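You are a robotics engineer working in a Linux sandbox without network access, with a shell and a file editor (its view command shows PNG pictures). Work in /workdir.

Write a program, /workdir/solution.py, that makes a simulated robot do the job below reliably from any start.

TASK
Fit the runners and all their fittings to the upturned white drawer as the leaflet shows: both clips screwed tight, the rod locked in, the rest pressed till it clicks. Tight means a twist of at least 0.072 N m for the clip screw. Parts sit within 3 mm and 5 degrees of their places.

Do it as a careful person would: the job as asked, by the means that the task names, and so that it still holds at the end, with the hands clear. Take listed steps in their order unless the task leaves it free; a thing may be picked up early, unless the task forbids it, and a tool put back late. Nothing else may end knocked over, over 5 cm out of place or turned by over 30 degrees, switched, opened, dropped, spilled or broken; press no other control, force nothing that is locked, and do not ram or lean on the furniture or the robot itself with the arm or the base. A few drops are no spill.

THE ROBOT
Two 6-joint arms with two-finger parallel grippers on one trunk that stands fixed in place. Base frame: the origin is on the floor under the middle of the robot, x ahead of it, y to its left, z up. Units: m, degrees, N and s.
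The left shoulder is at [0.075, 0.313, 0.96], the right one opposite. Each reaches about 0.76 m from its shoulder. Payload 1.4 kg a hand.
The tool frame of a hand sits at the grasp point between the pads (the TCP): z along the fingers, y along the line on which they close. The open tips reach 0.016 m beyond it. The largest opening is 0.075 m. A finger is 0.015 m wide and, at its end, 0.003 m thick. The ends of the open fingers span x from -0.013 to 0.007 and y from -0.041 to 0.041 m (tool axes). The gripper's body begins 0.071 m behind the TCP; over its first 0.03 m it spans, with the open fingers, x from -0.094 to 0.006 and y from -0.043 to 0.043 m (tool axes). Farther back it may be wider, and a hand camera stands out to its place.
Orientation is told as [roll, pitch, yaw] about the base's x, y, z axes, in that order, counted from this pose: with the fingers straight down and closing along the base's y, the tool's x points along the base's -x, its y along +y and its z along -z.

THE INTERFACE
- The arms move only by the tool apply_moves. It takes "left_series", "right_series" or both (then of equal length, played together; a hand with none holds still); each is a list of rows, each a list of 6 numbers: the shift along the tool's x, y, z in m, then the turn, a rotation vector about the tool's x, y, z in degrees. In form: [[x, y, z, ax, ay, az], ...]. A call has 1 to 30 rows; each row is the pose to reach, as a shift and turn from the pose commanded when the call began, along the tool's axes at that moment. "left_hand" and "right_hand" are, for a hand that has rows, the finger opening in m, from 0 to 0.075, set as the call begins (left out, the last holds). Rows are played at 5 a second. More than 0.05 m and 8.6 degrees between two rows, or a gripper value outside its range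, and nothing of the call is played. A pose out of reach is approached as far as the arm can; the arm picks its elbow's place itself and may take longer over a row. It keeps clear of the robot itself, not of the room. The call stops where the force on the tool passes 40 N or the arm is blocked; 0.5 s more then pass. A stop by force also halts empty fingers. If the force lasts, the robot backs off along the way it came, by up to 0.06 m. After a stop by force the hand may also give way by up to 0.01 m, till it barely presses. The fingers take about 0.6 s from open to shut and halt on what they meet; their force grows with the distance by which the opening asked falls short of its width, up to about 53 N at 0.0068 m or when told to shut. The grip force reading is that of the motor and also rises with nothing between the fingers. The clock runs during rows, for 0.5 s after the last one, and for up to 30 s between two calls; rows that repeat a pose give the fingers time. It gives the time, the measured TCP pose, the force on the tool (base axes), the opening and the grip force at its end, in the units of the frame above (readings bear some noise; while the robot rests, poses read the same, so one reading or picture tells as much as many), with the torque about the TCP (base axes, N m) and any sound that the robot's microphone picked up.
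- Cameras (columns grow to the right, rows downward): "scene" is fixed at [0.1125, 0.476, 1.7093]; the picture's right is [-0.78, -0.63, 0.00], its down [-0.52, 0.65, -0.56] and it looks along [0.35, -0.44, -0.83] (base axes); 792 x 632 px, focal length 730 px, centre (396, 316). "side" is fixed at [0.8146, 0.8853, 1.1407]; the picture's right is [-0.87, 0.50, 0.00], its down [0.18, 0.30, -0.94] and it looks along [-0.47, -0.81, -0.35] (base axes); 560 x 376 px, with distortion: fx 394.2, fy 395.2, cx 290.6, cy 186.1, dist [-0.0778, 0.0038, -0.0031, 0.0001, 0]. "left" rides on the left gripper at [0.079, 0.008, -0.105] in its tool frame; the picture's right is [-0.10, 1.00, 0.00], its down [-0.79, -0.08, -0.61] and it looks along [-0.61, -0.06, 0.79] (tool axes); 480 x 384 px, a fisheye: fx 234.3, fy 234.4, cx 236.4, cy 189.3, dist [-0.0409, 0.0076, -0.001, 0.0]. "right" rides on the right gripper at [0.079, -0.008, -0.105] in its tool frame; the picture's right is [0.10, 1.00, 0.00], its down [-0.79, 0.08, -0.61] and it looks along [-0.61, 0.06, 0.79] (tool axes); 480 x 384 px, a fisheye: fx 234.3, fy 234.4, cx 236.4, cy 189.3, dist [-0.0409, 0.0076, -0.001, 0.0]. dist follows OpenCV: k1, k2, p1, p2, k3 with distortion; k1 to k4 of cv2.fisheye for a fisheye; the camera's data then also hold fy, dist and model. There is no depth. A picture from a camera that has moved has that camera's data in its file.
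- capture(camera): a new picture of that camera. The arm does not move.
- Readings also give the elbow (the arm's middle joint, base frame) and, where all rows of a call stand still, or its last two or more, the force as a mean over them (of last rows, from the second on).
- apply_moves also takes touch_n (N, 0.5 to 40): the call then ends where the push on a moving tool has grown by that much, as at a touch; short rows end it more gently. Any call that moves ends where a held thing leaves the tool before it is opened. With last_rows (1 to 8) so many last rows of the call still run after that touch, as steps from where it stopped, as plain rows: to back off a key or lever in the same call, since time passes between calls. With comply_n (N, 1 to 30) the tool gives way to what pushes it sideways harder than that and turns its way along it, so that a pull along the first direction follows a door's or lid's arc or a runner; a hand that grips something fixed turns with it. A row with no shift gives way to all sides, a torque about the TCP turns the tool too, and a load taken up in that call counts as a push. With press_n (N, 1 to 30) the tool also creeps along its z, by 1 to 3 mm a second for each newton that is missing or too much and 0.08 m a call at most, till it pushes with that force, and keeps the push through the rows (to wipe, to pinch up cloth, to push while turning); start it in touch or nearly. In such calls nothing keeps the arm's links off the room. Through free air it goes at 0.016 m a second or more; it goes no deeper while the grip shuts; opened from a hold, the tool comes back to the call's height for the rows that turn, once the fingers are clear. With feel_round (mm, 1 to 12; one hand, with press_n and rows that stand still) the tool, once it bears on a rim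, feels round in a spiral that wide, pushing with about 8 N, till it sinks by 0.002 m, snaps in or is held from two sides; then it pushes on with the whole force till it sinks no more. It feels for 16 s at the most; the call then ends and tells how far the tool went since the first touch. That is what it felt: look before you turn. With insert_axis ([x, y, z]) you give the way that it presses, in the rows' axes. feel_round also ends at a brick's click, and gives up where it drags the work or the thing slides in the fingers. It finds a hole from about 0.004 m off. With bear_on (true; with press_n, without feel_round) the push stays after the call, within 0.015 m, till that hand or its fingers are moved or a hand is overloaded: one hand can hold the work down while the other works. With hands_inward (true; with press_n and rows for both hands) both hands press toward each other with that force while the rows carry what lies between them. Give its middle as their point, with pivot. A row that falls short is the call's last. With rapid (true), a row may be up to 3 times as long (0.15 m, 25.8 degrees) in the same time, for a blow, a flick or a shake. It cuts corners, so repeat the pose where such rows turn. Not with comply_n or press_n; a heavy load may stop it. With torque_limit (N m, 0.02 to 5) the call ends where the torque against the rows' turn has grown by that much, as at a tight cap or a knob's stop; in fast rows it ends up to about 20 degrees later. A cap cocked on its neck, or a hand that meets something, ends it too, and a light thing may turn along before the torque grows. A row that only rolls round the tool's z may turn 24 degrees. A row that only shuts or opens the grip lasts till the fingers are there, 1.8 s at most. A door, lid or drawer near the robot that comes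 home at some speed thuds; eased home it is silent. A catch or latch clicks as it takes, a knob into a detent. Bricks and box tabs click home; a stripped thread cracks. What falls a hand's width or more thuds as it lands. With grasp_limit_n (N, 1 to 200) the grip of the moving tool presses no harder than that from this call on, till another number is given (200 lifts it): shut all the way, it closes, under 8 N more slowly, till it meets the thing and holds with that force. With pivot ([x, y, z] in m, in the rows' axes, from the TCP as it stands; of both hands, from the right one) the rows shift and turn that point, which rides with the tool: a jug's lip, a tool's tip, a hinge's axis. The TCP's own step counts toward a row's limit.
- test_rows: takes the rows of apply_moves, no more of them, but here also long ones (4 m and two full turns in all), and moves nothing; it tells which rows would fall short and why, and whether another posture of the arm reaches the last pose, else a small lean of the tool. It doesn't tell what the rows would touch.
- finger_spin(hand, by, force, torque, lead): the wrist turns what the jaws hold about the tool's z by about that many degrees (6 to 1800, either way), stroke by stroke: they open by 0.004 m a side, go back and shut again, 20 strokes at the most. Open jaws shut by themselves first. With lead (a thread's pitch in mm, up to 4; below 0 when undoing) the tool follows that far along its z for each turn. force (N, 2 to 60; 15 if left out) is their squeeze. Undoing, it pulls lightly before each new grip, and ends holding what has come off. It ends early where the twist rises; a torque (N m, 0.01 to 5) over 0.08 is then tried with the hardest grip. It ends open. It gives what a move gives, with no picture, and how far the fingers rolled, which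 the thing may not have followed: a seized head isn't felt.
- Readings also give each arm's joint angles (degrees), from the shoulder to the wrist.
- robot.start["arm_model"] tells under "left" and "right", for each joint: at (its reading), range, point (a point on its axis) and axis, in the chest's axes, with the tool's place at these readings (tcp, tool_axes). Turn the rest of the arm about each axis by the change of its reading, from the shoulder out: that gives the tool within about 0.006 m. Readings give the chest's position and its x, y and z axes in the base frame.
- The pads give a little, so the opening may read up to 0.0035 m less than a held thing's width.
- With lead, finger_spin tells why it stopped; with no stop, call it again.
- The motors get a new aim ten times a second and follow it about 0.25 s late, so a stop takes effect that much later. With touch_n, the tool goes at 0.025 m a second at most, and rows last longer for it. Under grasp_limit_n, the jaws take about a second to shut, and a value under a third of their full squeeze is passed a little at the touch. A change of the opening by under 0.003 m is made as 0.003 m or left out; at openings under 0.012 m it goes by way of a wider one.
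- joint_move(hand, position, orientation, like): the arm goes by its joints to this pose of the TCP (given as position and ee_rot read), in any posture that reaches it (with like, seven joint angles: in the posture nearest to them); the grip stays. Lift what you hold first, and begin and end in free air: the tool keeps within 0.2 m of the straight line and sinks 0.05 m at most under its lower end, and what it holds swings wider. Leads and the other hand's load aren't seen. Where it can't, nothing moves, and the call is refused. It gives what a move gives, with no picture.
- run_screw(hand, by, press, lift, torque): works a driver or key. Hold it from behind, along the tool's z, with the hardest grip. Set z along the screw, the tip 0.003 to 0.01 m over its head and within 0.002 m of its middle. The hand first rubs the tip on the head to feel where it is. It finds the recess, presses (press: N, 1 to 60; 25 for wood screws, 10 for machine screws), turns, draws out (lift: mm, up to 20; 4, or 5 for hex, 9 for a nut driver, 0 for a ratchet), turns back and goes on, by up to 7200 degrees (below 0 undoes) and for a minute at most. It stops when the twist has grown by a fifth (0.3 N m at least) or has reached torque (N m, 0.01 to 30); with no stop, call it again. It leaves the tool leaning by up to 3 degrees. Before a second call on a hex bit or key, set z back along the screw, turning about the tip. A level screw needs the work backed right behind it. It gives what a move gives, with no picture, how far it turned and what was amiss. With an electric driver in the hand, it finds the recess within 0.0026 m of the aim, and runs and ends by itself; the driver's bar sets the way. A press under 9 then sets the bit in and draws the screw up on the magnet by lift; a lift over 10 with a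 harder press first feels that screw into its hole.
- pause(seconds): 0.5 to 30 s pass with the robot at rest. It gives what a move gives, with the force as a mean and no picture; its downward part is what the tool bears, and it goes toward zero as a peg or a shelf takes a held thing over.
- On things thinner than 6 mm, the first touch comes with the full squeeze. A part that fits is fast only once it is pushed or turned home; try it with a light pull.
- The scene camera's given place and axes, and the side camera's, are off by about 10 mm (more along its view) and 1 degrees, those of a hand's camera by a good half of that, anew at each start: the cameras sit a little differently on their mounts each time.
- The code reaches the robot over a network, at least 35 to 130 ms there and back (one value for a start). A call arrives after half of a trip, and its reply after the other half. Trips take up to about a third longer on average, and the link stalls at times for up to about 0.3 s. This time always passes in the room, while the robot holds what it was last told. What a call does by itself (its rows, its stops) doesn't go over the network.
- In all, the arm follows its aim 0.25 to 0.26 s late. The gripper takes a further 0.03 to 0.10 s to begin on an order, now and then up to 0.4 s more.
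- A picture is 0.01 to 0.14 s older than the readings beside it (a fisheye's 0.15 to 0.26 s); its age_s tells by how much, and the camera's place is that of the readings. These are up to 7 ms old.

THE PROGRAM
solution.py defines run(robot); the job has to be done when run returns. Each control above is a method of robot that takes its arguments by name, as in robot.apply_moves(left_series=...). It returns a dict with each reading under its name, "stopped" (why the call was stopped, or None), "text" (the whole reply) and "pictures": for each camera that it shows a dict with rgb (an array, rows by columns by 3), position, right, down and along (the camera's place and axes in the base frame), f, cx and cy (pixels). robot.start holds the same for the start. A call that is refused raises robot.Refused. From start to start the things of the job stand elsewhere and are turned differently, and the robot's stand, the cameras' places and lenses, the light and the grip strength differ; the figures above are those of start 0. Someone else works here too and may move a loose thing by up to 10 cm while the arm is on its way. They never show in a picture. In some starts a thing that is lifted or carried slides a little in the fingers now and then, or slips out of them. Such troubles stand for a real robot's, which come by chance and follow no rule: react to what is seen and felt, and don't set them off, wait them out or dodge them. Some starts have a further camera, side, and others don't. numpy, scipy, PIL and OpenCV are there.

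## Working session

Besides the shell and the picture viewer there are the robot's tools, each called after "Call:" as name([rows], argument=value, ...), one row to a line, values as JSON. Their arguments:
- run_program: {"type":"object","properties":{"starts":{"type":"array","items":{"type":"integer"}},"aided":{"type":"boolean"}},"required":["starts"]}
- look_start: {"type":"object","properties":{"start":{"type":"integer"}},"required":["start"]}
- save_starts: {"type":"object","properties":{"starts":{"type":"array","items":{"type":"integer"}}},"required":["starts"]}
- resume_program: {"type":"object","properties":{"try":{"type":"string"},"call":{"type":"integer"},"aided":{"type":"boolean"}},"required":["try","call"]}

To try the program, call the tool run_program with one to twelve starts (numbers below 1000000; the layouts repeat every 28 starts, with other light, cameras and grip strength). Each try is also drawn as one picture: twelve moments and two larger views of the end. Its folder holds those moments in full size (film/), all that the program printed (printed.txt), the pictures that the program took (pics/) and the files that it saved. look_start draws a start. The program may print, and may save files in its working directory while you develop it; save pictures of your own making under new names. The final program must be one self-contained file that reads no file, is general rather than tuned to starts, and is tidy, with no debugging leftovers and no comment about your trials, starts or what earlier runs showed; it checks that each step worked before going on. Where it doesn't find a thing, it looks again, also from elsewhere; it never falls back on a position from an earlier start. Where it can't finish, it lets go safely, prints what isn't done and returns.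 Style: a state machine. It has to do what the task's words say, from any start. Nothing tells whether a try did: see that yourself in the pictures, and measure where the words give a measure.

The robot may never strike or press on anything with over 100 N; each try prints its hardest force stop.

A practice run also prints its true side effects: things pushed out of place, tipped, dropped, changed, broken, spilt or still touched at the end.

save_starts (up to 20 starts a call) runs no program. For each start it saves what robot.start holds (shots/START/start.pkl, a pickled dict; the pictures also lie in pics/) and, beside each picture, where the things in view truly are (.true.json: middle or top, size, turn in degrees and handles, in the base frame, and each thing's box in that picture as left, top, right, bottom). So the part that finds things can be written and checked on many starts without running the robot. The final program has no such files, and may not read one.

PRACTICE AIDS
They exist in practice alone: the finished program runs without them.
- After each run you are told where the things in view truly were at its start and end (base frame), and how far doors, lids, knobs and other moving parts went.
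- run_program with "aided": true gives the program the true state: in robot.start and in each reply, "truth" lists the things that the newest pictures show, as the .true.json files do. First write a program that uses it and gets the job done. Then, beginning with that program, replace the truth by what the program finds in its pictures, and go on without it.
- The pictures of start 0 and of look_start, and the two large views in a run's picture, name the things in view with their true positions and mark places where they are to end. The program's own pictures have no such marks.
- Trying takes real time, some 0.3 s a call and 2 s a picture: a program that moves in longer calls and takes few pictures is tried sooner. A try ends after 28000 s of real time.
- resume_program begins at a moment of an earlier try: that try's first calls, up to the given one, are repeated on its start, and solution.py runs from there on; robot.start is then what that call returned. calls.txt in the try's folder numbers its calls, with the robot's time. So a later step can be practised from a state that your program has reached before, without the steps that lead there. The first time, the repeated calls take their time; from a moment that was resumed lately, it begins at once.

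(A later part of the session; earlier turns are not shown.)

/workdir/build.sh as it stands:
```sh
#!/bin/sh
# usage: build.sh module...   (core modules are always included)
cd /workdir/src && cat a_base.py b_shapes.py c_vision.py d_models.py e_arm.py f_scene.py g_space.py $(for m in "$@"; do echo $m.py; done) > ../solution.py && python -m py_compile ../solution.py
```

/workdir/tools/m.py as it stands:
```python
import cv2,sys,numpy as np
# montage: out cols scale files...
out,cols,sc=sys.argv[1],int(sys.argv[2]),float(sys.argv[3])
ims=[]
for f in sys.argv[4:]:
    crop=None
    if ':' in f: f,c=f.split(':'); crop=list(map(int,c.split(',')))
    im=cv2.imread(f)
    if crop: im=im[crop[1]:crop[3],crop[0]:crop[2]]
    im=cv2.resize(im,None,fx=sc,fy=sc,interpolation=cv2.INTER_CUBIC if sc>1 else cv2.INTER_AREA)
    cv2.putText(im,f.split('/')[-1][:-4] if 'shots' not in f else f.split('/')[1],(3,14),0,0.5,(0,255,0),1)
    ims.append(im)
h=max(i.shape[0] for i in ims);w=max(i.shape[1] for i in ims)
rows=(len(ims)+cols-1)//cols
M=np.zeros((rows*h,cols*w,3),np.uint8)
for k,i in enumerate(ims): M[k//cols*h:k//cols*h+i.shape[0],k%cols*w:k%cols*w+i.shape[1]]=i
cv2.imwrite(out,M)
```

```bash
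cd /workdir && export OMP_NUM_THREADS=1 && sh build.sh i_find h_grasp j_job x_dev x_run x_all && wc -l solution.py src/*.py && diff -ru bak/src_037 src | head -300
```

```text
  3287 solution.py
   222 src/a_base.py
   144 src/b_shapes.py
   257 src/c_vision.py
   157 src/d_models.py
   317 src/e_arm.py
   203 src/f_scene.py
   214 src/g_space.py
   504 src/h_grasp.py
   266 src/i_find.py
   905 src/j_job.py
     2 src/x_all.py
    29 src/x_dev.py
    22 src/x_drag.py
    15 src/x_e1.py
    12 src/x_far.py
    42 src/x_fric.py
    19 src/x_fric2.py
    68 src/x_ins.py
     4 src/x_mode.py
    16 src/x_park.py
    13 src/x_probe.py
     1 src/x_quiet.py
    67 src/x_run.py
    31 src/x_simple.py
    27 src/x_survey.py
    12 src/x_survey2.py
    18 src/x_survey3.py
  6874 total
diff -ru bak/src_037/f_scene.py src/f_scene.py
--- bak/src_037/f_scene.py	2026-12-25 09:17:27.122784778 +0000
+++ src/f_scene.py	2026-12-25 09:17:27.138220771 +0000
@@ -22,7 +22,7 @@
         self.pegs = vec(0, 0, 0) if kind.name == 'rod' else self.shape.V[self.shape.V[:, 2] < -MM].mean(0) * vec(1, 1, 0)
         self.glints = kind.name == 'screw'
         self.hint = self.doubted = self.presumed = None
-        self.failed, self.balked, self.spills, self.touched = [], [], [], False
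+        self.failed, self.balked, self.lays, self.touched = [], [], [], False
         self.tries = self.hooked = self.turned = self.spared = 0
 
     def _rests(self):
diff -ru bak/src_037/h_grasp.py src/h_grasp.py
--- bak/src_037/h_grasp.py	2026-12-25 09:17:27.123107239 +0000
+++ src/h_grasp.py	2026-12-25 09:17:27.137970981 +0000
@@ -8,7 +8,7 @@
 TIGHTNESS = vec(np.inf, 4.0, 1.8, 0.7, 0.0)
 REGRASP = 5.0
 SEAT, ANY_REST = -1, -2
-TIPS = (0, 24, 51, 12)
+TIPS = (0, 24, 51, 12, 66)
 SLANTS = attitudes(range(0, 66, 5), 10)
 STAGES = [(-0.09, 0.3), (-0.11, 0.23), (-0.03, 0.23), (0.0, 0.31), (-0.03, 0.02), (0.07, 0.25), (-0.1, 0.34), (0.04, 0.03),
           (-0.04, 0.495), (0.04, 0.5), (-0.1, 0.52), (-0.01, 0.545)]
@@ -134,6 +134,7 @@
             cost[j] = np.minimum(cost[j], total)
     wrist = apply(inv(arm.calibration.base), p[at] + R[at] @ WRIST)
     under = (wrist[:, 0] < 0.165) & (wrist[:, 2] < 0.795)
+    cost[at] += 5 * np.maximum(sum(np.exp(-((q - goal) ** 2).sum(1) / 0.15) for goal in arm.shunned) - 0.9, 0)
     cost[at] += np.maximum(6 / room - 0.4, 0) + 1.5 * R[at, 2, 1] ** 2 + under * np.where(np.abs(wrist[:, 1]) < 0.46, 10, 3)
     return cost, choice
 
@@ -294,7 +295,7 @@
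             self.onward = np.minimum(self.onward, (lay + self.values[:, None]).min(0))
             return
         take = np.vstack([self._on_stages(self.grips, rest, TAKING_GAPS[1:2], 0)[0] for rest in rests]) + self.grips.cost
-        risk = np.array([REGRASP + 25 / self.part.rests[s[0]][1] + 4 * self.part.spills.count(s[0]) for s in self.stages])
+        risk = np.array([REGRASP + 25 / self.part.rests[s[0]][1] + 4 * max(self.part.lays.count(s[0]) - 1, 0) for s in self.stages])
         for _ in range(4):
             self.values = (take + self.onward).min(1) + risk
             self.onward = np.minimum(self.onward, (lay + self.values[:, None]).min(0))
@@ -485,15 +486,19 @@
     return best[1]
 
 
-def rub(arm, part, space, length):
-    """Tool poses that draw a part which is too far off to be hooked, with the shut fingertips bearing on its top."""
-    points = apply(part.T, part.shape.points)
-    top = points[points[:, 2] > points[:, 2].max() - 0.0015].mean(0)
-    way, R, _, tips = drawing(arm, top)
-    q, room = arm.calibration.joints_many(R, top - tips, 0.0)
-    at = np.flatnonzero((room > 0.5) & (space.clearance(arm.hand, R, top - tips - 0.003 * EZ, q, 0.0, 2) > 1))
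-    cost, best = 3 * (1 + R[at, 2, 2]) + 6 / room[at], (np.inf, [])
-    for i in np.argsort(cost)[:20]:
-        poses, more = stroke(arm, space, pose(R[at[i]], top - tips[at[i]]), way, length)
-        best = min(best, (cost[i] + more, poses), key=lambda option: option[0])
-    return best[1]
+def rub(arm, part, space, crowded):
+    """Tool poses that draw a part which is too far off to be hooked a short way; the shut fingers bear on it as far back as they reach."""
+    middle = apply(part.T, part.balance) * vec(1, 1, 0)
+    way, R, skin, tips = drawing(arm, middle)
+    for behind in np.arange(part.shape.radius + 0.008, -0.004, -0.002):
+        p = middle - behind * way - tips
+        lift = (crowded.height(skin + p[:, None]) - skin[..., 2] - p[:, 2:]).max(1)
+        p[:, 2] += lift
+        q, room = arm.calibration.joints_many(R, p, 0.0)
+        at = np.flatnonzero((room > 1) & (lift > 0.004))
+        at = at[space.clearance(arm.hand, R[at], p[at] - 0.002 * EZ, q[at], 0.0, 2) > 1] if len(at) else at
+        for i in at[np.argsort(lift[at] / 0.002 + 6 / room[at])][:20]:
+            poses, more = stroke(arm, space, pose(R[i], p[i]), way, max(behind, 0.012))
+            if np.isfinite(more):
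+                return poses
+    return []
diff -ru bak/src_037/j_job.py src/j_job.py
--- bak/src_037/j_job.py	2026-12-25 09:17:27.122952099 +0000
+++ src/j_job.py	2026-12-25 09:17:27.138622292 +0000
@@ -9,9 +9,9 @@
 ENTRIES = {'clip': vec(5, 0, 0) * MM, 'runner': vec(4, -4, 0) * MM}
 LIGHT_PUSHES = {'clip': (10,), 'rod': (6,), 'screw': ()}
 ROD_SHIFTS = (0, 3.5, -3.5, 7, -7, 0, 10.5, -10.5, 2, -2, 5, -5, 9, -9)
-MOST_TRIES, MOST_DABS, MOST_HOOKS, MOST_DRAGS, MOST_TROUBLES = 24, 14, 8, 12, 40
+MOST_TRIES, MOST_DABS, MOST_HOOKS, MOST_DRAGS, MOST_TROUBLES = 40, 14, 12, 14, 50
 OTHER = {'left': 'right', 'right': 'left'}
-FAR_SEAT, RUBBING = 5.5, 4.0
+FAR_SEAT, RUBBING = 5.5, 3.0
 TIGHT, ROLL_SPRING, ROUND_HEAD, OFF_HEAD = 0.072, 7.5, 0.0175, 0.013
 
 
@@ -58,7 +58,7 @@
         self.unsurveyed = ['right', 'left']
         self.part = self.grip = self.held = self.target = self.rest = self.shift = self.stroke = self.after = None
         self.troubles, self.drags, self.dragged, self.parking, self.restoring = 0, 0, 0.0, None, False
-        self.width, self.seen, self.rounds, self.sure, self.pressed_before, self.jolted = 0.0, 0.0, 0, False, False, False
+        self.width, self.seen, self.rounds, self.sure, self.pressed_before = 0.0, 0.0, 0, False, False
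         for hand, arm in self.arms.items():
             arm.find_mount(robot.start['pictures'][hand])
 
@@ -351,7 +351,8 @@
         score, T = self.refit(view, part.T, prior)
         shown = self.shows(view, T)
         note('hover', round(score, 2), round(shown, 2), off(T, part.T), told_off(self, part, T))
-        if (score > 0.25 and shown > 0.4 or score > 0.45 and shown > 0.25 or shown > 0.7) and part.apart(T, part.T) < 0.006:
+        likely = score > 0.25 and shown > 0.4 or score > 0.45 and (shown > 0.25 or part.state == 'set') or shown > 0.7
+        if likely and part.apart(T, part.T) < 0.006:
             return T
         if (part.state != 'loose' or part.glints) and shown > 0.4 or part.doubted is not None and part.apart(part.doubted, part.T) < 0.004:
             return part.T
@@ -365,6 +366,7 @@
         heights = self.hover(take.tool, take.opening, min(max(top, 0.006), 0.022) + 0.007)
         T = self.confirm(self.look())
         if T is None:
+            part.presumed = part.T if part.state == 'set' else None
             return self.lose(part.body().centre())
         M, part.T, part.doubted = T @ inv(part.T), T, None
         tool = M @ take.tool
@@ -412,22 +414,19 @@
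         best = Fit([view], [body], fixed, pivot, prior, None, (4, 2.5, 1.5), 300)
         first = best.score
         if best.score < min(0.75 * self.seen, 0.5) and (self.rounds or not part.glints):
-            swung = self.jolted and not resting and (first < 0.3 or self.rounds > 0)
-            prior = stiffness((0.003, 0.0003, 0.003), (0.8, 20 if swung else 2.5 * doubt, 0.8), R)
+            slipped = doubt * (2 if first < 0.15 else 1)
+            prior = stiffness((0.003, 0.0003, 0.003), (0.8, 2.5 * slipped, 0.8), R)
             prior[:3, :3] += lying
-            for swing in (0, -15, 15, -35, 35) if swung else (0,):
-                turned_by = nudge(np.r_[0, 0, 0, R[:, 1] * math.radians(swing)], pivot)
-                for start in best_swings(view, [body.moved(turned_by)], fixed, 12, keep=1 + (swing == 0)):
-                    shift = (apply(start, pivot) - pivot) @ R * vec(1, 0, 1) @ R.T
-                    fit = Fit([view], [body], fixed, pivot, prior, shifted(turned_by, shift), (5, 3.5, 2.5, 1.5), 300)
-                    near = swung or norm(apply(fit.M, pivot) - pivot) < 0.0055 and angle(fit.M[:3, :3]) < 8 * doubt
-                    gain = 0.35 if angle(fit.M[:3, :3]) > 10 else 0.12
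-                    if near and fit.score > max(best.score, first + gain, 0.42) and fit.count > 15:
-                        best = fit
+            for start in best_swings(view, [body], fixed, 12, keep=2):
+                shift = (apply(start, pivot) - pivot) @ R * vec(1, 0, 1) @ R.T
+                fit = Fit([view], [body], fixed, pivot, prior, pose(None, shift), (5, 3.5, 2.5, 1.5), 300)
+                near = norm(apply(fit.M, pivot) - pivot) < 0.0055 and angle(fit.M[:3, :3]) < 5 + 3 * doubt + 5 * (slipped - doubt)
+                if near and fit.score > max(best.score, first + 0.12, 0.42) and fit.count > 15:
+                    best = fit
         note('held', round(first, 2), round(best.score, 2), best.count, off(inv(tool) @ best.M @ body.T, self.held), told_off(self, part, best.M @ body.T))
         if best.score > 0.25 and best.count > 8:
             self.held = inv(tool) @ best.M @ body.T
-        self.seen, self.jolted = max(best.score, 0.35), resting or self.jolted and best.score < 0.4
+        self.seen = max(best.score, 0.35)
         return best.score > 0.33 and best.count > 8 or part.glints
 
     def holding(self):
@@ -457,7 +456,7 @@
         place = part.body().centre()
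         note('laid', place * 1e3, told(self, part, place))
         found = self.inspect(place, [part])
-        part.spills += [self.rest] * (not found or part.nearest_rest() != self.rest)
+        part.lays += [self.rest] * (1 if found and part.nearest_rest() == self.rest else 2)
         return self.choose if found else self.lose(place)
 
     def release(self):
@@ -482,10 +481,10 @@
         state = self.pulling(hand) if behind < 0.045 and not beside else None
         if state is None and part.hooked < MOST_HOOKS and (beside or behind > 0.022):
             length = 0.06 if beside else np.clip(behind - 0.018, 0.02, 0.06)
-            arm, space = self.arms[hand], self.space(part)
-            self.stroke = hook(arm, part, space, self.space(), length), 0.0
-            if not self.stroke[0] and self.grip is None:
-                self.stroke = rub(arm, part, space, length), RUBBING
+            arm, space, crowded = self.arms[hand], self.space(part), self.space()
+            self.stroke = hook(arm, part, space, crowded, length), 0.0
+            if not self.stroke[0] and (self.grip is None or part.failed):
+                self.stroke = rub(arm, part, space, crowded), RUBBING
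             state = self.draw if self.stroke[0] else None
         if state is None and not beside and (self.grip is None or self.grip.strain + len(part.failed) > 6):
             return self.pulling(hand) or (self.pulling(OTHER[hand]) if abs(y) < 0.2 else None)
@@ -697,7 +696,8 @@
         """Lifts the held part off its seat for a new attempt; after two, the part is laid down and taken anew."""
         self.rise(0.02)
         self.rounds += 1
-        self.sure, self.pressed_before, self.jolted = self.rounds < 2, False, True
+        self.sure, self.pressed_before = self.rounds < 2, False
+        self.part.balked += [self.arm.pose()] * (not self.sure and self.part.tries > 4)
         return self.carry
 
     def see_landed(self, touching):
@@ -732,7 +732,7 @@
                 break
             height = np.clip(self.offset()[2], 0, part.kind.depth)
             done = self.push(zip(np.linspace(height, 0.5 * MM, 5), np.linspace(force, goal, 5)), way=way, rest=2)
-            force, self.jolted = goal if done else 0.0, True
+            force = goal if done else 0.0
             note('push', goal, off(arm.pose() @ self.held, self.target), arm.force, arm.heard, way * 10, told(self, part, self.target[:3, 3]))
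             if not done:
                 break
@@ -754,8 +754,8 @@
     def is_fast(self):
         """Tries the held part with a light pull; one that stays counts as having clicked."""
         height = self.offset()[2]
-        self.push([(height + 0.002, -force) for force in (1, 3, 4.5, 4.5)])
-        fast = self.offset()[2] < height + 0.0035
+        pulled = not self.arm.adrift and self.push([(height + 0.002, -force) for force in (1, 3, 4.5, 4.5)])
+        fast = pulled and self.offset()[2] < height + 0.0035
         note('fast', fast, self.offset() * 1e3, self.arm.heard)
         if fast:
             self.push([(height, 0)] * 2)
@@ -768,7 +768,7 @@
 
     def check(self):
         """Looks whether the part that was let go sits in its place."""
-        part, name, self.after = self.part, self.part.kind.name, None
+        part, name, self.after, self.arm.shunned = self.part, self.part.kind.name, None, []
         expected = raised(self.target, part.kind.stands)
         view = self.look()
         score, T = self.refit(view, expected, stiffness((0.0007, 0.0007, 0.0012), min(1.5, 0.06 / part.shape.radius)))
@@ -871,7 +871,6 @@
         part, arm = self.part, self.arm
         place = apply(arm.pose(), GRIP_POINT)
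         arm.back_off()
-        self.jolted = True
         if part is not None:
             part.tries += 1
         if self.held is not None and arm.width > 0.003:
```

```bash
cd /workdir && cat src/j_job.py
```

```text
# ---------------------------------------------------------------- the job

STEPS = (('clip',), ('screw',), ('lever', 'wheel'), ('runner',), ('damper', 'buffer'), ('bearing',), ('rod',), ('lock',))
LOOKOUTS = ((0.32, 0.44, 1.04), (0.26, 0.3, 1.0), (0.4, 0.36, 1.02))
SURVEY = ((-0.15, 0.38), (0.06, 0.44), (0.19, 0.33), (0.195, 0.13), (-0.185, 0.19))
WIDER_SURVEY = ((-0.06, 0.06), (0.06, 0.08), (-0.02, 0.2), (-0.08, 0.52), (0.13, 0.52), (0.24, 0.22), (0.22, 0.0), (-0.17, 0.03))
ENTRIES = {'clip': vec(5, 0, 0) * MM, 'runner': vec(4, -4, 0) * MM}
LIGHT_PUSHES = {'clip': (10,), 'rod': (6,), 'screw': ()}
ROD_SHIFTS = (0, 3.5, -3.5, 7, -7, 0, 10.5, -10.5, 2, -2, 5, -5, 9, -9)
MOST_TRIES, MOST_DABS, MOST_HOOKS, MOST_DRAGS, MOST_TROUBLES = 40, 14, 12, 14, 50
OTHER = {'left': 'right', 'right': 'left'}
FAR_SEAT, RUBBING = 5.5, 3.0
TIGHT, ROLL_SPRING, ROUND_HEAD, OFF_HEAD = 0.072, 7.5, 0.0175, 0.013


class Trouble(Exception):
    """A move didn't go as planned."""


def must(done):
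    if not done:
        raise Trouble


def raised(T, height, way=EZ):
    return shifted(T, height * way)


class Holes:
    """Where the holes may truly be, from where they are thought to be; they are less sure along the line of sight."""

    PLACES = np.array([[x, y, 0] for x in range(-20, 21) for y in range(-20, 21)]) * 0.25 * MM

    def __init__(self, along, spread, across):
        """across is 1 for the axes along which the pegs have to meet them."""
        miss = np.hypot(self.PLACES @ along / 0.001, self.PLACES @ np.cross(EZ, along) / 0.00065) / spread
        self.belief = (np.exp(-0.5 * miss ** 2) + 0.12 * np.exp(-0.5 * (miss / 2.2) ** 2)) * (self.PLACES == self.PLACES * across).all(1)
        self.across = across

    def rule_out(self, place):
        self.belief *= 1 - 0.85 * np.exp(-0.5 * (((self.PLACES - place) * self.across) ** 2).sum(1) / 0.0006 ** 2)

    def likeliest(self):
        return self.PLACES[cv2.GaussianBlur(self.belief.reshape(41, 41), (0, 0), 2.5).argmax()]


class Job:
    """The state machine. Each state is a method that returns the next one, or None when there is no more to do."""

    def __init__(self, robot):
        self.robot, self.scene = robot, Scene()
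        self.arms = {hand: Arm(robot, hand) for hand in SIGN}
        self.arm = self.arms['left']
        self.order = [p for i, kinds in enumerate(STEPS) for hand in ('left', 'right', 'right', 'left')[2 * (i % 2):][:2]
                      for kind in kinds for p in self.scene.parts if (p.kind.name, p.hand) == (kind, hand)]
        self.unsurveyed = ['right', 'left']
        self.part = self.grip = self.held = self.target = self.rest = self.shift = self.stroke = self.after = None
        self.troubles, self.drags, self.dragged, self.parking, self.restoring = 0, 0, 0.0, None, False
        self.width, self.seen, self.rounds, self.sure, self.pressed_before = 0.0, 0.0, 0, False, False
        for hand, arm in self.arms.items():
            arm.find_mount(robot.start['pictures'][hand])

    # ------------------------------------------------------------ moving and looking

    def space(self, without=None):
        return Space(self.scene, without)

    def load(self):
        return None if self.held is None else self.part.body(self.held)

    def use(self, hand):
        if self.arm.hand != hand:
            self.go(self.arm.rest, WIDEST)
            self.arm = self.arms[hand]

    def go(self, goal, opening=None, space=None):
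        arm, load = self.arm, self.load()
        if opening is not None and opening > arm.opening and room_of(arm.hand, arm.q[None], opening)[0] < 0:
            self.go(goal, None, space)
            must(arm.hold(3, opening))
            return
        arm.opening = arm.opening if opening is None else max(opening, arm.opening)
        points = None if load is None else apply(load.T, load.shape.points[::3])
        stops, fault = route(arm, space or self.space(), goal, points)
        note('go', len(stops), fault)
        if not arm.glide(stops, opening):
            arm.shunned.append(goal)
            raise Trouble
        if arm.adrift:
            must(arm.anchor(arm.calibration.true(goal)))

    def way_up(self, T):
        return ways_up(self.arm, *stack([T]), self.held is None)[0]

    def hover(self, T, opening=None, lowest=0.012):
        """Goes to a free place above the tool pose T; gives the heights that lead down from there."""
        arm, load, way, space = self.arm, self.load(), self.way_up(T), self.space()
        heights = lowest + np.arange(6) * 0.007
        p = T[:3, 3] + np.outer(heights, way)
        R = np.repeat(T[None, :3, :3], len(p), 0)
        width = arm.width if opening is None else opening
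        q, room = arm.calibration.joints_many(R, p, width)
        levels = space.clearance(arm.hand, R, p, q, width, TRAVEL + 1)
        if load is not None:
            levels = np.minimum(levels, space.levels(apply(load.T, load.shape.points[::3]) @ R[0].T + p[:, None], 0, TRAVEL + 1))
        height = heights[np.argmax(levels - 0.01 * np.arange(len(p)) + 9 * np.minimum(room - 0.3, 0))]
        self.go(arm.joints_for(raised(T, height, way)), opening, space)
        return np.r_[height, np.linspace(height, 0, 2 + int(height / 0.007))[:-1]]

    def look(self):
        """A picture from the hand; one that fits the scene badly, or puts the hand well off its place, is taken again."""
        part = self.part if self.part is not None and self.part.state != 'slot' else None
        expected = self.arm.pose()
        view = look(self.arm, self.scene, part, self.load())
        note_view(self, view, expected)
        if (view.score <= 0.4 or gap(view.tool, expected)[0] > 0.005) and self.arm.hold(2):
            view = look(self.arm, self.scene, part, self.load())
            note_view(self, view, expected)
        return view

    def look_at(self, point, distance, others=()):
        q = viewpoint(self.arm, self.space(), point, distance, [v.T[:3, 3] for v in others])
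        if q is None:
            return []
        self.go(q, WIDEST)
        return [self.look()]

    def rise(self, height, opening=None):
        """Draws the hand straight up, shaking it so that it doesn't drag."""
        arm, T, height = self.arm, self.arm.pose(), max(height, 0.028 * self.arm.adrift)
        poses = [raised(T, h, self.way_up(T)) for h in np.r_[0.002, 0.005, np.linspace(0.009, height, 1 + int(height / 0.009))]]
        poses = [P for P, room in zip(poses, arm.calibration.joints_many(*stack(poses), arm.width)[1]) if room > -1] or poses[:1]
        arm.play(arm.through(poses) + [arm.aim(arm.joints_for(poses[-1]))], opening)
        if arm.adrift:
            must(arm.anchor(poses[-1]))

    def reach(self, T, by=(), close=0.0012, **options):
        """Settles at T again and again until the fingertips are that close to it; gives the distance that is left."""
        arm = self.arm
        must(arm.settle(T, by, **options))
        first = arm.miss(T)
        arm.adapt(T, 0.15 * (norm(first) < 0.005))
        bias = arm.bias
        try:
            for turn_number in range(7):
                miss, slack = arm.miss(T), close * (1 + 0.1 * turn_number)
                if max(abs(miss[2]), norm(miss[:2])) < slack or turn_number > 2 and miss[2] > 0.006:
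                    break
                arm.adapt(T, 0.25)
                must(arm.settle(T) if abs(miss[2]) > slack else arm.trim(T))
        finally:
            arm.bias = bias
        note('reach', turn_number, first * 1e3, arm.miss(T) * 1e3, np.degrees(arm.bias) * 10)
        return norm(arm.miss(T))

    def refit(self, view, T, prior):
        """The score and the pose with which the part in hand or at rest fits a view near the pose T."""
        part, scene = self.part, self.scene
        body = part.body(T)
        fit = Fit([view], [body], scene.landmarks(part) + scene.surroundings(part), body.centre(), prior, None, (5, 3.5, 2.5, 1.5), 300)
        return fit.score * (fit.count > 8), fit.M @ T

    def shows(self, view, T):
        """The share of the part that shows its colour where it would at the pose T; about a half if the view can't tell."""
        body = self.part.body(T)
        drawn, shown = Patch(view, self.scene, self.part, body.centre(), body.shape.radius).cover(body)
        note('cover', drawn, shown)
        return 0.55 if drawn < 40 else shown / drawn

    def lose(self, place):
        self.part.state, self.part.hint, self.held, self.arm.burden = 'lost', place, None, 0.0
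        return self.choose

    # ------------------------------------------------------------ finding the parts

    def park(self):
        """Takes both hands out to the sides, so that neither is in the other's way."""
        self.after = self.park
        for self.arm in sorted(self.arms.values(), key=lambda arm: -arm.side * arm.read[1, 3]):
            must(self.arm.glide([self.arm.rest], WIDEST))
        self.after = self.seek_board
        return self.seek_board

    def seek_board(self):
        """Finds the board in the first pictures, or else in new ones with the hands elsewhere."""
        first = self.robot.start['pictures']
        board = find_board(first, self.scene)
        for place in LOOKOUTS:
            if board is None:
                for hand, self.arm in self.arms.items():
                    must(self.arm.glide([solve(hand, pose(turn(EY, -25) @ DOWN, place * vec(1, SIGN[hand], 1)))]))
                board = find_board({name: self.robot.capture(camera=name)['pictures'][name] for name in first}, self.scene)
        if board is None:
            print('The board with the drawer was not found.')
            return None
        note('board', board[:3, 3] * 1e3)
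        for hand, arm in self.arms.items():
            arm.calibration = Calibration(hand, board)
            arm.rest_at(max(REST_Y * arm.side, board[1, 3] - 0.47))
        self.after = None
        return self.choose

    def survey(self):
        """Looks over one side of the board for parts that have left their slots."""
        hand, self.part = self.unsurveyed[0], None
        parts = [p for p in self.scene.parts if p.hand == hand]
        self.use(hand)
        must(self.arm.glide([solve(hand, pose(DOWN, (0.28, 0.41 * SIGN[hand], 0.97)))]))
        views = [self.look()] + self.tour(SURVEY)
        find_leaflet(views, self.scene, hand)
        for part in parts:
            drawn, shown = self.in_slot(part, views)
            part.state = 'lost' if shown < 0.25 * drawn else 'slot'
        note('missing', [p.name for p in self.scene.parts if p.state == 'lost'], vec(*self.scene.feet[hand]) * 1e3)
        self.unsurveyed.remove(hand)
        self.identify(views, parts)
        return self.choose

    def in_slot(self, part, views):
        """In how many pixels the part should show if it were in its slot, and in how many it does."""
        body = part.body(part.slot)
        return sum((Patch(v, self.scene, part, body.centre(), part.shape.radius).cover(body) for v in views), vec(0, 0))

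    def tour(self, places):
        points = [vec(x, y * self.arm.side, 0) for x, y in places]
        space = self.space()
        return [v for point in points for v in self.look_at(point + (space.height(point) + 0.008) * EZ, 0.23)]

    def identify(self, views, parts):
        """Takes a closer look at whatever the views show that could be one of these parts, while any is lost."""
        spots = [(spot, k) for k, view in enumerate(views) for spot in spots_in(view, self.scene)]
        backing = [len({j for other, j in spots if other.family == spot.family and norm(other.place - spot.place) < 0.018})
                   for spot, _ in spots]
        spots = list(zip([spot for spot, _ in spots], backing))
        for _ in range(3 + 2 * sum(p.state == 'lost' for p in parts)):
            ranked = [(spot.unlike(p) - 2.0 * min(n, 3), spot) for spot, n in spots for p in parts if p.state == 'lost']
            unlike, spot = min(ranked, key=lambda r: r[0], default=(math.inf, None))
            if unlike > 5:
                return
            found = self.inspect(spot.place, [p for p in parts if p.state == 'lost' and spot.unlike(p) < 14])
            note('spot', spot.place * 1e3, round(unlike, 1), found and found.name)
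            points = spot.place[None] if found is None else apply(found.T, found.shape.points)
            spots = [(s, n) for s, n in spots if s.family != spot.family or np.linalg.norm(points - s.place, axis=1).min() > 0.012]

    def inspect(self, place, parts, views=()):
        """Looks at a place from several sides until it is clear which of the parts lies there, and how; gives that part."""
        views, best = list(views), None
        for count in range(2, 5):
            while len(views) < count:
                more = self.look_at(place, 0.21 if any(p.long for p in parts) else 0.15, views)
                if not more:
                    break
                views += more
            if not views:
                return None
            space = self.space()
            sightings = sorted((Sighting(p, views, self.scene, space, place) for p in parts), key=lambda s: -s.score)
            if sightings[0].score < 0.45:
                sightings = sorted(sightings + [Sighting(p, views, self.scene, space, place, True) for p in parts], key=lambda s: -s.score)
            if best is not None and sightings[0].score < best.score - 0.12:
                continue
            best = sightings[0]
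            lead = min([best.lead] + [best.score - s.score for s in sightings if s.part is not best.part])
            note('sighting', [(s.part.name, round(s.score, 2)) for s in sightings], round(lead, 2), best.T is not None and told_off(self, best.part, best.T))
            if best.score < 0.25 or best.score < 0.4 and count > 2 or best.score > 0.6 and lead > 0.05 or len(views) < count:
                break
            place = best.part.body(best.T).centre()
        if best.score < 0.45:
            return None
        best.part.T, best.part.state, best.part.hint = best.T, 'loose', None
        return best.part

    def find(self):
        """Looks for a lost part: where it was last, then all over its side, then on the other side.
        One that was let go in its seat and lies nowhere near is first felt for there."""
        part, hint = self.part, self.part.hint
        part.tries, part.hint = part.tries + 1, None
        if hint is not None:
            self.use('left' if hint[1] + 0.1 * self.arm.side > 0 else 'right')
            views = []
            for distance in (0.2, 0.25):
                if part.state == 'lost':
                    views += self.look_at(hint, distance, views)
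                    self.search(views, [part])
            if part.state == 'lost':
                self.inspect(hint, [part])
        if part.presumed is not None and (part.state == 'lost' or part.apart(part.T, part.presumed) < 0.005):
            part.T, part.state, part.presumed = part.presumed, 'set', None
        for hand, places in ((part.hand, SURVEY), (part.hand, WIDER_SURVEY), (OTHER[part.hand], SURVEY + WIDER_SURVEY)):
< truncated lines 292-627 >
...pply(self.target, self.part.pegs)

    def push(self, steps, aside=0.0, way=-EZ, rest=1):
        """Pushes the held part down, shaking; each step is a height and a force."""
        arm, point = self.arm, apply(self.target, self.part.pegs) + aside
        path = [arm.pushing(self.at(height, aside), force * way, point) for height, force in steps]
        return arm.play(arm.shaken(path, 1.15 * (-1.0) ** np.arange(len(path), 0, -1)) + path[-1:] * rest)

    def insert(self):
        """Dabs the pegs where their holes most likely are, until they sink in."""
        part, arm, name, depth = self.part, self.arm, self.part.kind.name, self.part.kind.depth
        entry = ENTRIES.get(name, 0 * EZ) * vec(1, part.side, 1)
        heights = self.hover(self.at(depth + 0.003, entry), lowest=0.006)
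        self.holding()
        view = self.look()
        if not self.see_held(view) and self.rounds:
            self.sure = False
            return self.carry
        if len(heights) > 4:
            must(arm.settle(self.at(depth + 0.008, entry), [self.at(depth + 0.003 + h, entry) for h in heights[:-1]]))
            view, heights = self.look(), heights[-1:]
            self.see_held(view)
        point, drift, dabs = apply(self.target, part.pegs), np.zeros(3), []
        across = vec(1, name not in ('rod', 'lock'), 0)
        holes = Holes(unit((point - view.T[:3, 3]) * vec(1, 1, 0) + 1e-6), 1 + 0.6 * self.rounds, across)
        for dab in range(MOST_DABS):
            aside = (ROD_SHIFTS[dab] * MM * EY if name == 'rod' else holes.likeliest()) - drift
            swing = nudge(np.r_[0, 0, 0, 0, 0, (0, 1, 0, -1)[dab % 4] * (dab > 5) * 0.0007 / part.shape.radius], point)
            way = [self.at(depth + 0.003 + h, aside + entry * min(h / 0.005, 1)) for h in heights]
            must(arm.land(swing @ self.at(depth, aside), point + aside, 4 if name == 'rod' else 2.5, way))
            if self.offset()[2] < depth - 0.0011 and norm(self.offset() * across) < 0.004:
                must(self.push([(self.offset()[2] - h * MM, f) for h, f in ((0.5, 3), (1, 4), (1.5, 4))], self.offset() * vec(1, 1, 0)))
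            self.holding()
            offset = self.offset()
            note('dab', aside * 1e3, off(arm.pose() @ self.held, self.target), told(self, part, self.target[:3, 3]))
            sunk, touching = offset[2] < depth - 0.0026 and norm(offset * across) < 0.004, abs(offset[2] - depth) < 0.0026
            dabs = dabs + [(aside, offset)] if touching and across[1] else []
            if self.clicked() or self.caught(dabs[-5:]) or sunk and self.lined_up(0.0018 + 0.0001 * dab):
                return self.press
            if touching or sunk:
                drift = drift + 0.35 * (np.clip(self.offset() - aside, -0.004, 0.004) * vec(1, 1, 0) - drift)
            if touching:
                heights = ()
                holes.rule_out(offset)
            if not touching or norm(offset[:2] - aside[:2]) > 0.005 or name == 'rod':
                arm.adrift |= not sunk and norm(offset - aside - depth * EZ) > 0.007
                heights, drift, touching = (0.009, 0.009, 0.006, 0.003), drift * (not arm.adrift), False
                self.rise(0.012)
            if dab % 4 == 1 or not touching:
                self.see_landed(touching)
        return self.withdraw

    @staticmethod
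    def caught(dabs):
        """Whether the part stayed in one place over these dabs although it was sent elsewhere, as it does in its hole."""
        return len(dabs) > 4 and norm(dabs[-1][0] - dabs[0][0]) > 0.0024 and norm(np.ptp([went for _, went in dabs], axis=0)) < 0.0014

    def lined_up(self, slack):
        """Whether a part that has sunk in is at its place along its seat. The rod's gears set it there; a lock can slide."""
        if self.part.kind.name == 'rod':
            tool = self.arm.pose()
            self.held = inv(tool) @ shifted(tool @ self.held, -self.offset()[1] * EY)
        elif self.part.kind.name == 'lock':
            self.see_held(self.look())
            note('lined', self.offset() * 1e3)
            return abs(self.offset()[1]) < slack
        return True

    def withdraw(self):
        """Lifts the held part off its seat for a new attempt; after two, the part is laid down and taken anew."""
        self.rise(0.02)
        self.rounds += 1
        self.sure, self.pressed_before = self.rounds < 2, False
        self.part.balked += [self.arm.pose()] * (not self.sure and self.part.tries > 4)
        return self.carry

    def see_landed(self, touching):
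        """Looks at the held part; the height at which it touches tells how far it is from the camera."""
        view = self.look()
        self.see_held(view)
        if touching:
            ray = unit(apply(view.tool, GRIP_POINT) - view.T[:3, 3])
            slide = np.clip(self.part.kind.depth - self.offset()[2], -0.002, 0.002) * ray * ray[2] / (ray[2] ** 2 + 0.15)
            self.held = inv(view.tool) @ shifted(view.tool @ self.held, 0.6 * slide)

    def ramp(self):
        """The way to push the held part home, and the forces to try. The command must not run too far ahead of the soft arm,
        nor too fast; an arm that is stretched out gives less if it pushes somewhat aslant."""
        if self.part.kind.name in LIGHT_PUSHES:
            return -EZ, LIGHT_PUSHES[self.part.kind.name]
        T, point = self.at(0), apply(self.target, self.part.pegs)
        give = self.arm.give(T, -EZ, point)
        way = -EZ - np.clip((norm(give) - 0.006) / 0.008, 0, 0.3) * unit(give * vec(1, 1, 0))
        give = norm(self.arm.give(T, way, point))
        first, last = min(17, 0.095 / give), min(32, 0.172 / give)
        return way, np.linspace(first, last, 1 + math.ceil((last - first) / min(5, 0.024 / give)))

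    def press(self):
        """Pushes the part home in the grip until it clicks; it is let go only if it sits in its holes."""
        part, arm, name, force = self.part, self.arm, self.part.kind.name, 3.0
        if name in ('screw', 'rod'):
            must(self.push([(h, 2) for h in np.linspace(self.offset()[2], part.kind.stands, 6)] + [(part.kind.stands, 3)] * 2))
        way, goals = self.ramp()
        for goal in goals:
            if self.clicked():
                break
            height = np.clip(self.offset()[2], 0, part.kind.depth)
            done = self.push(zip(np.linspace(height, 0.5 * MM, 5), np.linspace(force, goal, 5)), way=way, rest=2)
            force = goal if done else 0.0
            note('push', goal, off(arm.pose() @ self.held, self.target), arm.force, arm.heard, way * 10, told(self, part, self.target[:3, 3]))
            if not done:
                break
        if force > 3:
            self.push([(max(self.offset()[2], 0), f) for f in np.linspace(force, 4 if name == 'runner' else 1.5, 5)[1:]], way=way)
        self.holding()
        if not self.clicked():
            part.balked += [arm.pose()] * (name not in LIGHT_PUSHES)
            self.see_held(self.look())
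            if norm(self.offset() - part.kind.stands * EZ) > 0.0045 or (self.pressed_before or name == 'lock') and not self.is_fast():
                return self.withdraw
        return self.let_go

    def let_go(self):
        self.after = self.check
        self.release()
        return self.check

    def is_fast(self):
        """Tries the held part with a light pull; one that stays counts as having clicked."""
        height = self.offset()[2]
        pulled = not self.arm.adrift and self.push([(height + 0.002, -force) for force in (1, 3, 4.5, 4.5)])
        fast = pulled and self.offset()[2] < height + 0.0035
        note('fast', fast, self.offset() * 1e3, self.arm.heard)
        if fast:
            self.push([(height, 0)] * 2)
            self.arm.heard.append('click')
        return fast

    def clicked(self):
        sounds = [s for s in self.arm.heard if s in ('snap', 'click', 'pop')]
        return bool(sounds) and sounds[-1] != 'pop'

    def check(self):
        """Looks whether the part that was let go sits in its place."""
        part, name, self.after, self.arm.shunned = self.part, self.part.kind.name, None, []
        expected = raised(self.target, part.kind.stands)
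        view = self.look()
        score, T = self.refit(view, expected, stiffness((0.0007, 0.0007, 0.0012), min(1.5, 0.06 / part.shape.radius)))
        note('check', round(score, 2), off(T, expected), self.arm.heard, told(self, part, self.target[:3, 3]))
        if self.clicked():
            part.T, part.state = self.target, 'home'
        elif score < 0.25 and not part.glints or part.apart(T, expected) > 0.0035 + 0.012 * part.shape.radius:
            part.presumed = expected
            return self.lose(part.body(expected).centre())
        elif name in ('clip', 'rod'):
            part.T, part.state = self.target, 'home'
        else:
            part.T, part.state = raised(expected, MM * (name != 'screw')), 'set'
        return self.choose

    def strokes(self, space):
        """Tool poses at the screw's head, from the start to the end of the longest turn that the hand can make."""
        arm, best = self.arm, []
        for lean in (12, 6, 18, 0):
            R = np.array([turn(EZ, yaw) @ turn(EY, -lean) @ DOWN for yaw in range(220, -221, -10)])
            p = self.part.seat[:3, 3] + 0.0012 * EZ + math.sin(math.radians(lean)) * 0.003 * EZ - R @ vec(0.002 + lean / 12e3, 0, TIP)
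            q, room = arm.calibration.joints_many(R, p, ROUND_HEAD)
            first, on, last = (space.clearance(arm.hand, R, p + MM * EZ, q, width, 3) for width in (ROUND_HEAD, 0.009, OFF_HEAD))
            runs = [range(a, b + 1) for a in np.flatnonzero(first > 2) for b in np.flatnonzero(last > 2) if 0 < b - a < 21]
            runs = [run for run in runs if room[run].min() > 3 and on[run].min() > 1]
            run = max(runs, key=lambda run: len(run) + 0.1 * min(room[run].min(), 15), default=())
            if len(run) > len(best) + 1:
                best = [pose(R[i], p[i]) for i in run]
        return best

    def tighten(self):
        """Turns the screw in by its head, stroke by stroke, until it resists with well over the twist asked."""
        self.use(self.part.hand)
        part, arm = self.part, self.arm
        part.tries += 1
        poses = self.strokes(self.space(part))
        note('strokes', len(poses), poses and between(poses[0][:3, 2], -EZ))
        must(len(poses) > 3)
        misses, back = 0, []
        for _ in range(520 // len(poses)):
            squeeze = 200 if part.turned > 2400 else 42
            gripped = free = self.grip_head(poses[0], squeeze, back)
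            if gripped:
                path = arm.led([arm.joints_for(T) for T in poses[::-2][::-1]])
                free = arm.play(path + path[-1:], rapid=True, torque_limit=0.1 if part.turned > 1900 else 0.17)
                part.turned += (10 * len(poses) - 15) * free
            note('stroke', part.turned, free, arm.width, arm.squeeze, arm.miss(poses[-1]) * 1e3, told(self, part, part.seat[:3, 3]))
            misses = 0 if gripped else misses + 1
            if free and part.turned < 2600:
                over = [arm.joints_for(raised(T, 0.016)) for T in poses[::-2] + poses[:1]]
                must(arm.play([solve(arm.hand, arm.command)] * 2 + arm.led(over[:1]) * 2, OFF_HEAD))
                back = arm.led(over)
                continue
            self.leave_head()
            if misses > 2:
                part.presumed = part.T
                return self.lose(part.seat[:3, 3])
            if gripped and self.twist(poses[len(poses) // 3], squeeze) > 1.25 * TIGHT:
                part.T, part.state = part.seat, 'home'
                return self.choose
            part.turned, back = part.turned + 60, []
        return self.choose

    def grip_head(self, T, squeeze, back=()):
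        """Comes down on the screw's head and grips it; back is the rows that lead there from the last stroke."""
        arm = self.arm
        if not back:
            self.go(arm.joints_for(raised(T, 0.02)), ROUND_HEAD)
            self.look()
        if self.reach(T, [raised(T, h) for h in (0.014, 0.009, 0.005)], 0.0018, opening=ROUND_HEAD, first=back, rapid=True) > 0.0035:
            arm.adrift = True
            return False
        must(arm.hold(3, 0.0, grasp_limit_n=squeeze))
        return 0.006 < arm.width < 0.0105

    def leave_head(self):
        must(self.arm.hold(2, self.arm.opening or self.arm.width + 0.005))
        self.rise(0.02)

    def twist(self, T, squeeze):
        """The twist with which the screw resists, told by the torque and by how much farther the wrist trails in the grip."""
        arm, head = self.arm, self.part.seat[:3, 3]

        def trail(start, degrees):
            poses = [nudge(np.r_[0, 0, 0, 0, 0, -math.radians(degrees + a)], head) @ start for a in (2, 4, 6, 6)]
            must(arm.play([arm.aim(arm.joints_for(P)) for P in poses]))
            return ROLL_SPRING * (solve(arm.hand, arm.command)[5] - arm.q[5]), arm.reply[arm.hand + '_moment'][2]

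        self.go(arm.joints_for(raised(T, 0.02)))
        empty = [trail(raised(T, 0.02), a) for a in (0, 6)]
        gripping = [trail(T, a) for a in (0, 6, 12)] if self.grip_head(T, squeeze) else empty
        note('twist', np.array(empty).T * 100, np.array(gripping).T * 100, told(self, self.part, head))
        self.leave_head()
        return np.mean(gripping) - np.mean(empty)

    # ------------------------------------------------------------ ending

    def recover(self):
        """Gets clear after a move was stopped, and goes on with the part if it is still in the hand."""
        part, arm = self.part, self.arm
        place = apply(arm.pose(), GRIP_POINT)
        arm.back_off()
        if part is not None:
            part.tries += 1
        if self.held is not None and arm.width > 0.003:
            if self.clicked():
                return self.let_go
            self.rise(0.025)
            return self.carry
        if self.held is not None:
            self.lose(place * vec(1, 1, 0) + (self.space().height(place) + 0.006) * EZ)
        elif self.grip is not None and part is self.grip.plan.part:
            part.failed.append(self.grip.tool)
        if arm.width > 0.003:
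            arm.hold(2, min(arm.width + 0.008, WIDEST))
        self.rise(0.03)
        return self.after or self.choose

    def finish(self):
        """Takes the hand away."""
        self.go(self.arm.rest, WIDEST)


def run(robot):
    job = Job(robot)
    state = job.park
    while state is not None and job.troubles < MOST_TROUBLES + 10:
        try:
            state = state()
        except Exception as error:
            print(f'{state.__name__} was broken off: {error!r}')
            state, job.troubles = job.recover, job.troubles + 1
    left = [part.name for part in job.order if part.state != 'home']
    print('Not fitted: ' + ', '.join(left) if left else 'All parts are fitted.')
```

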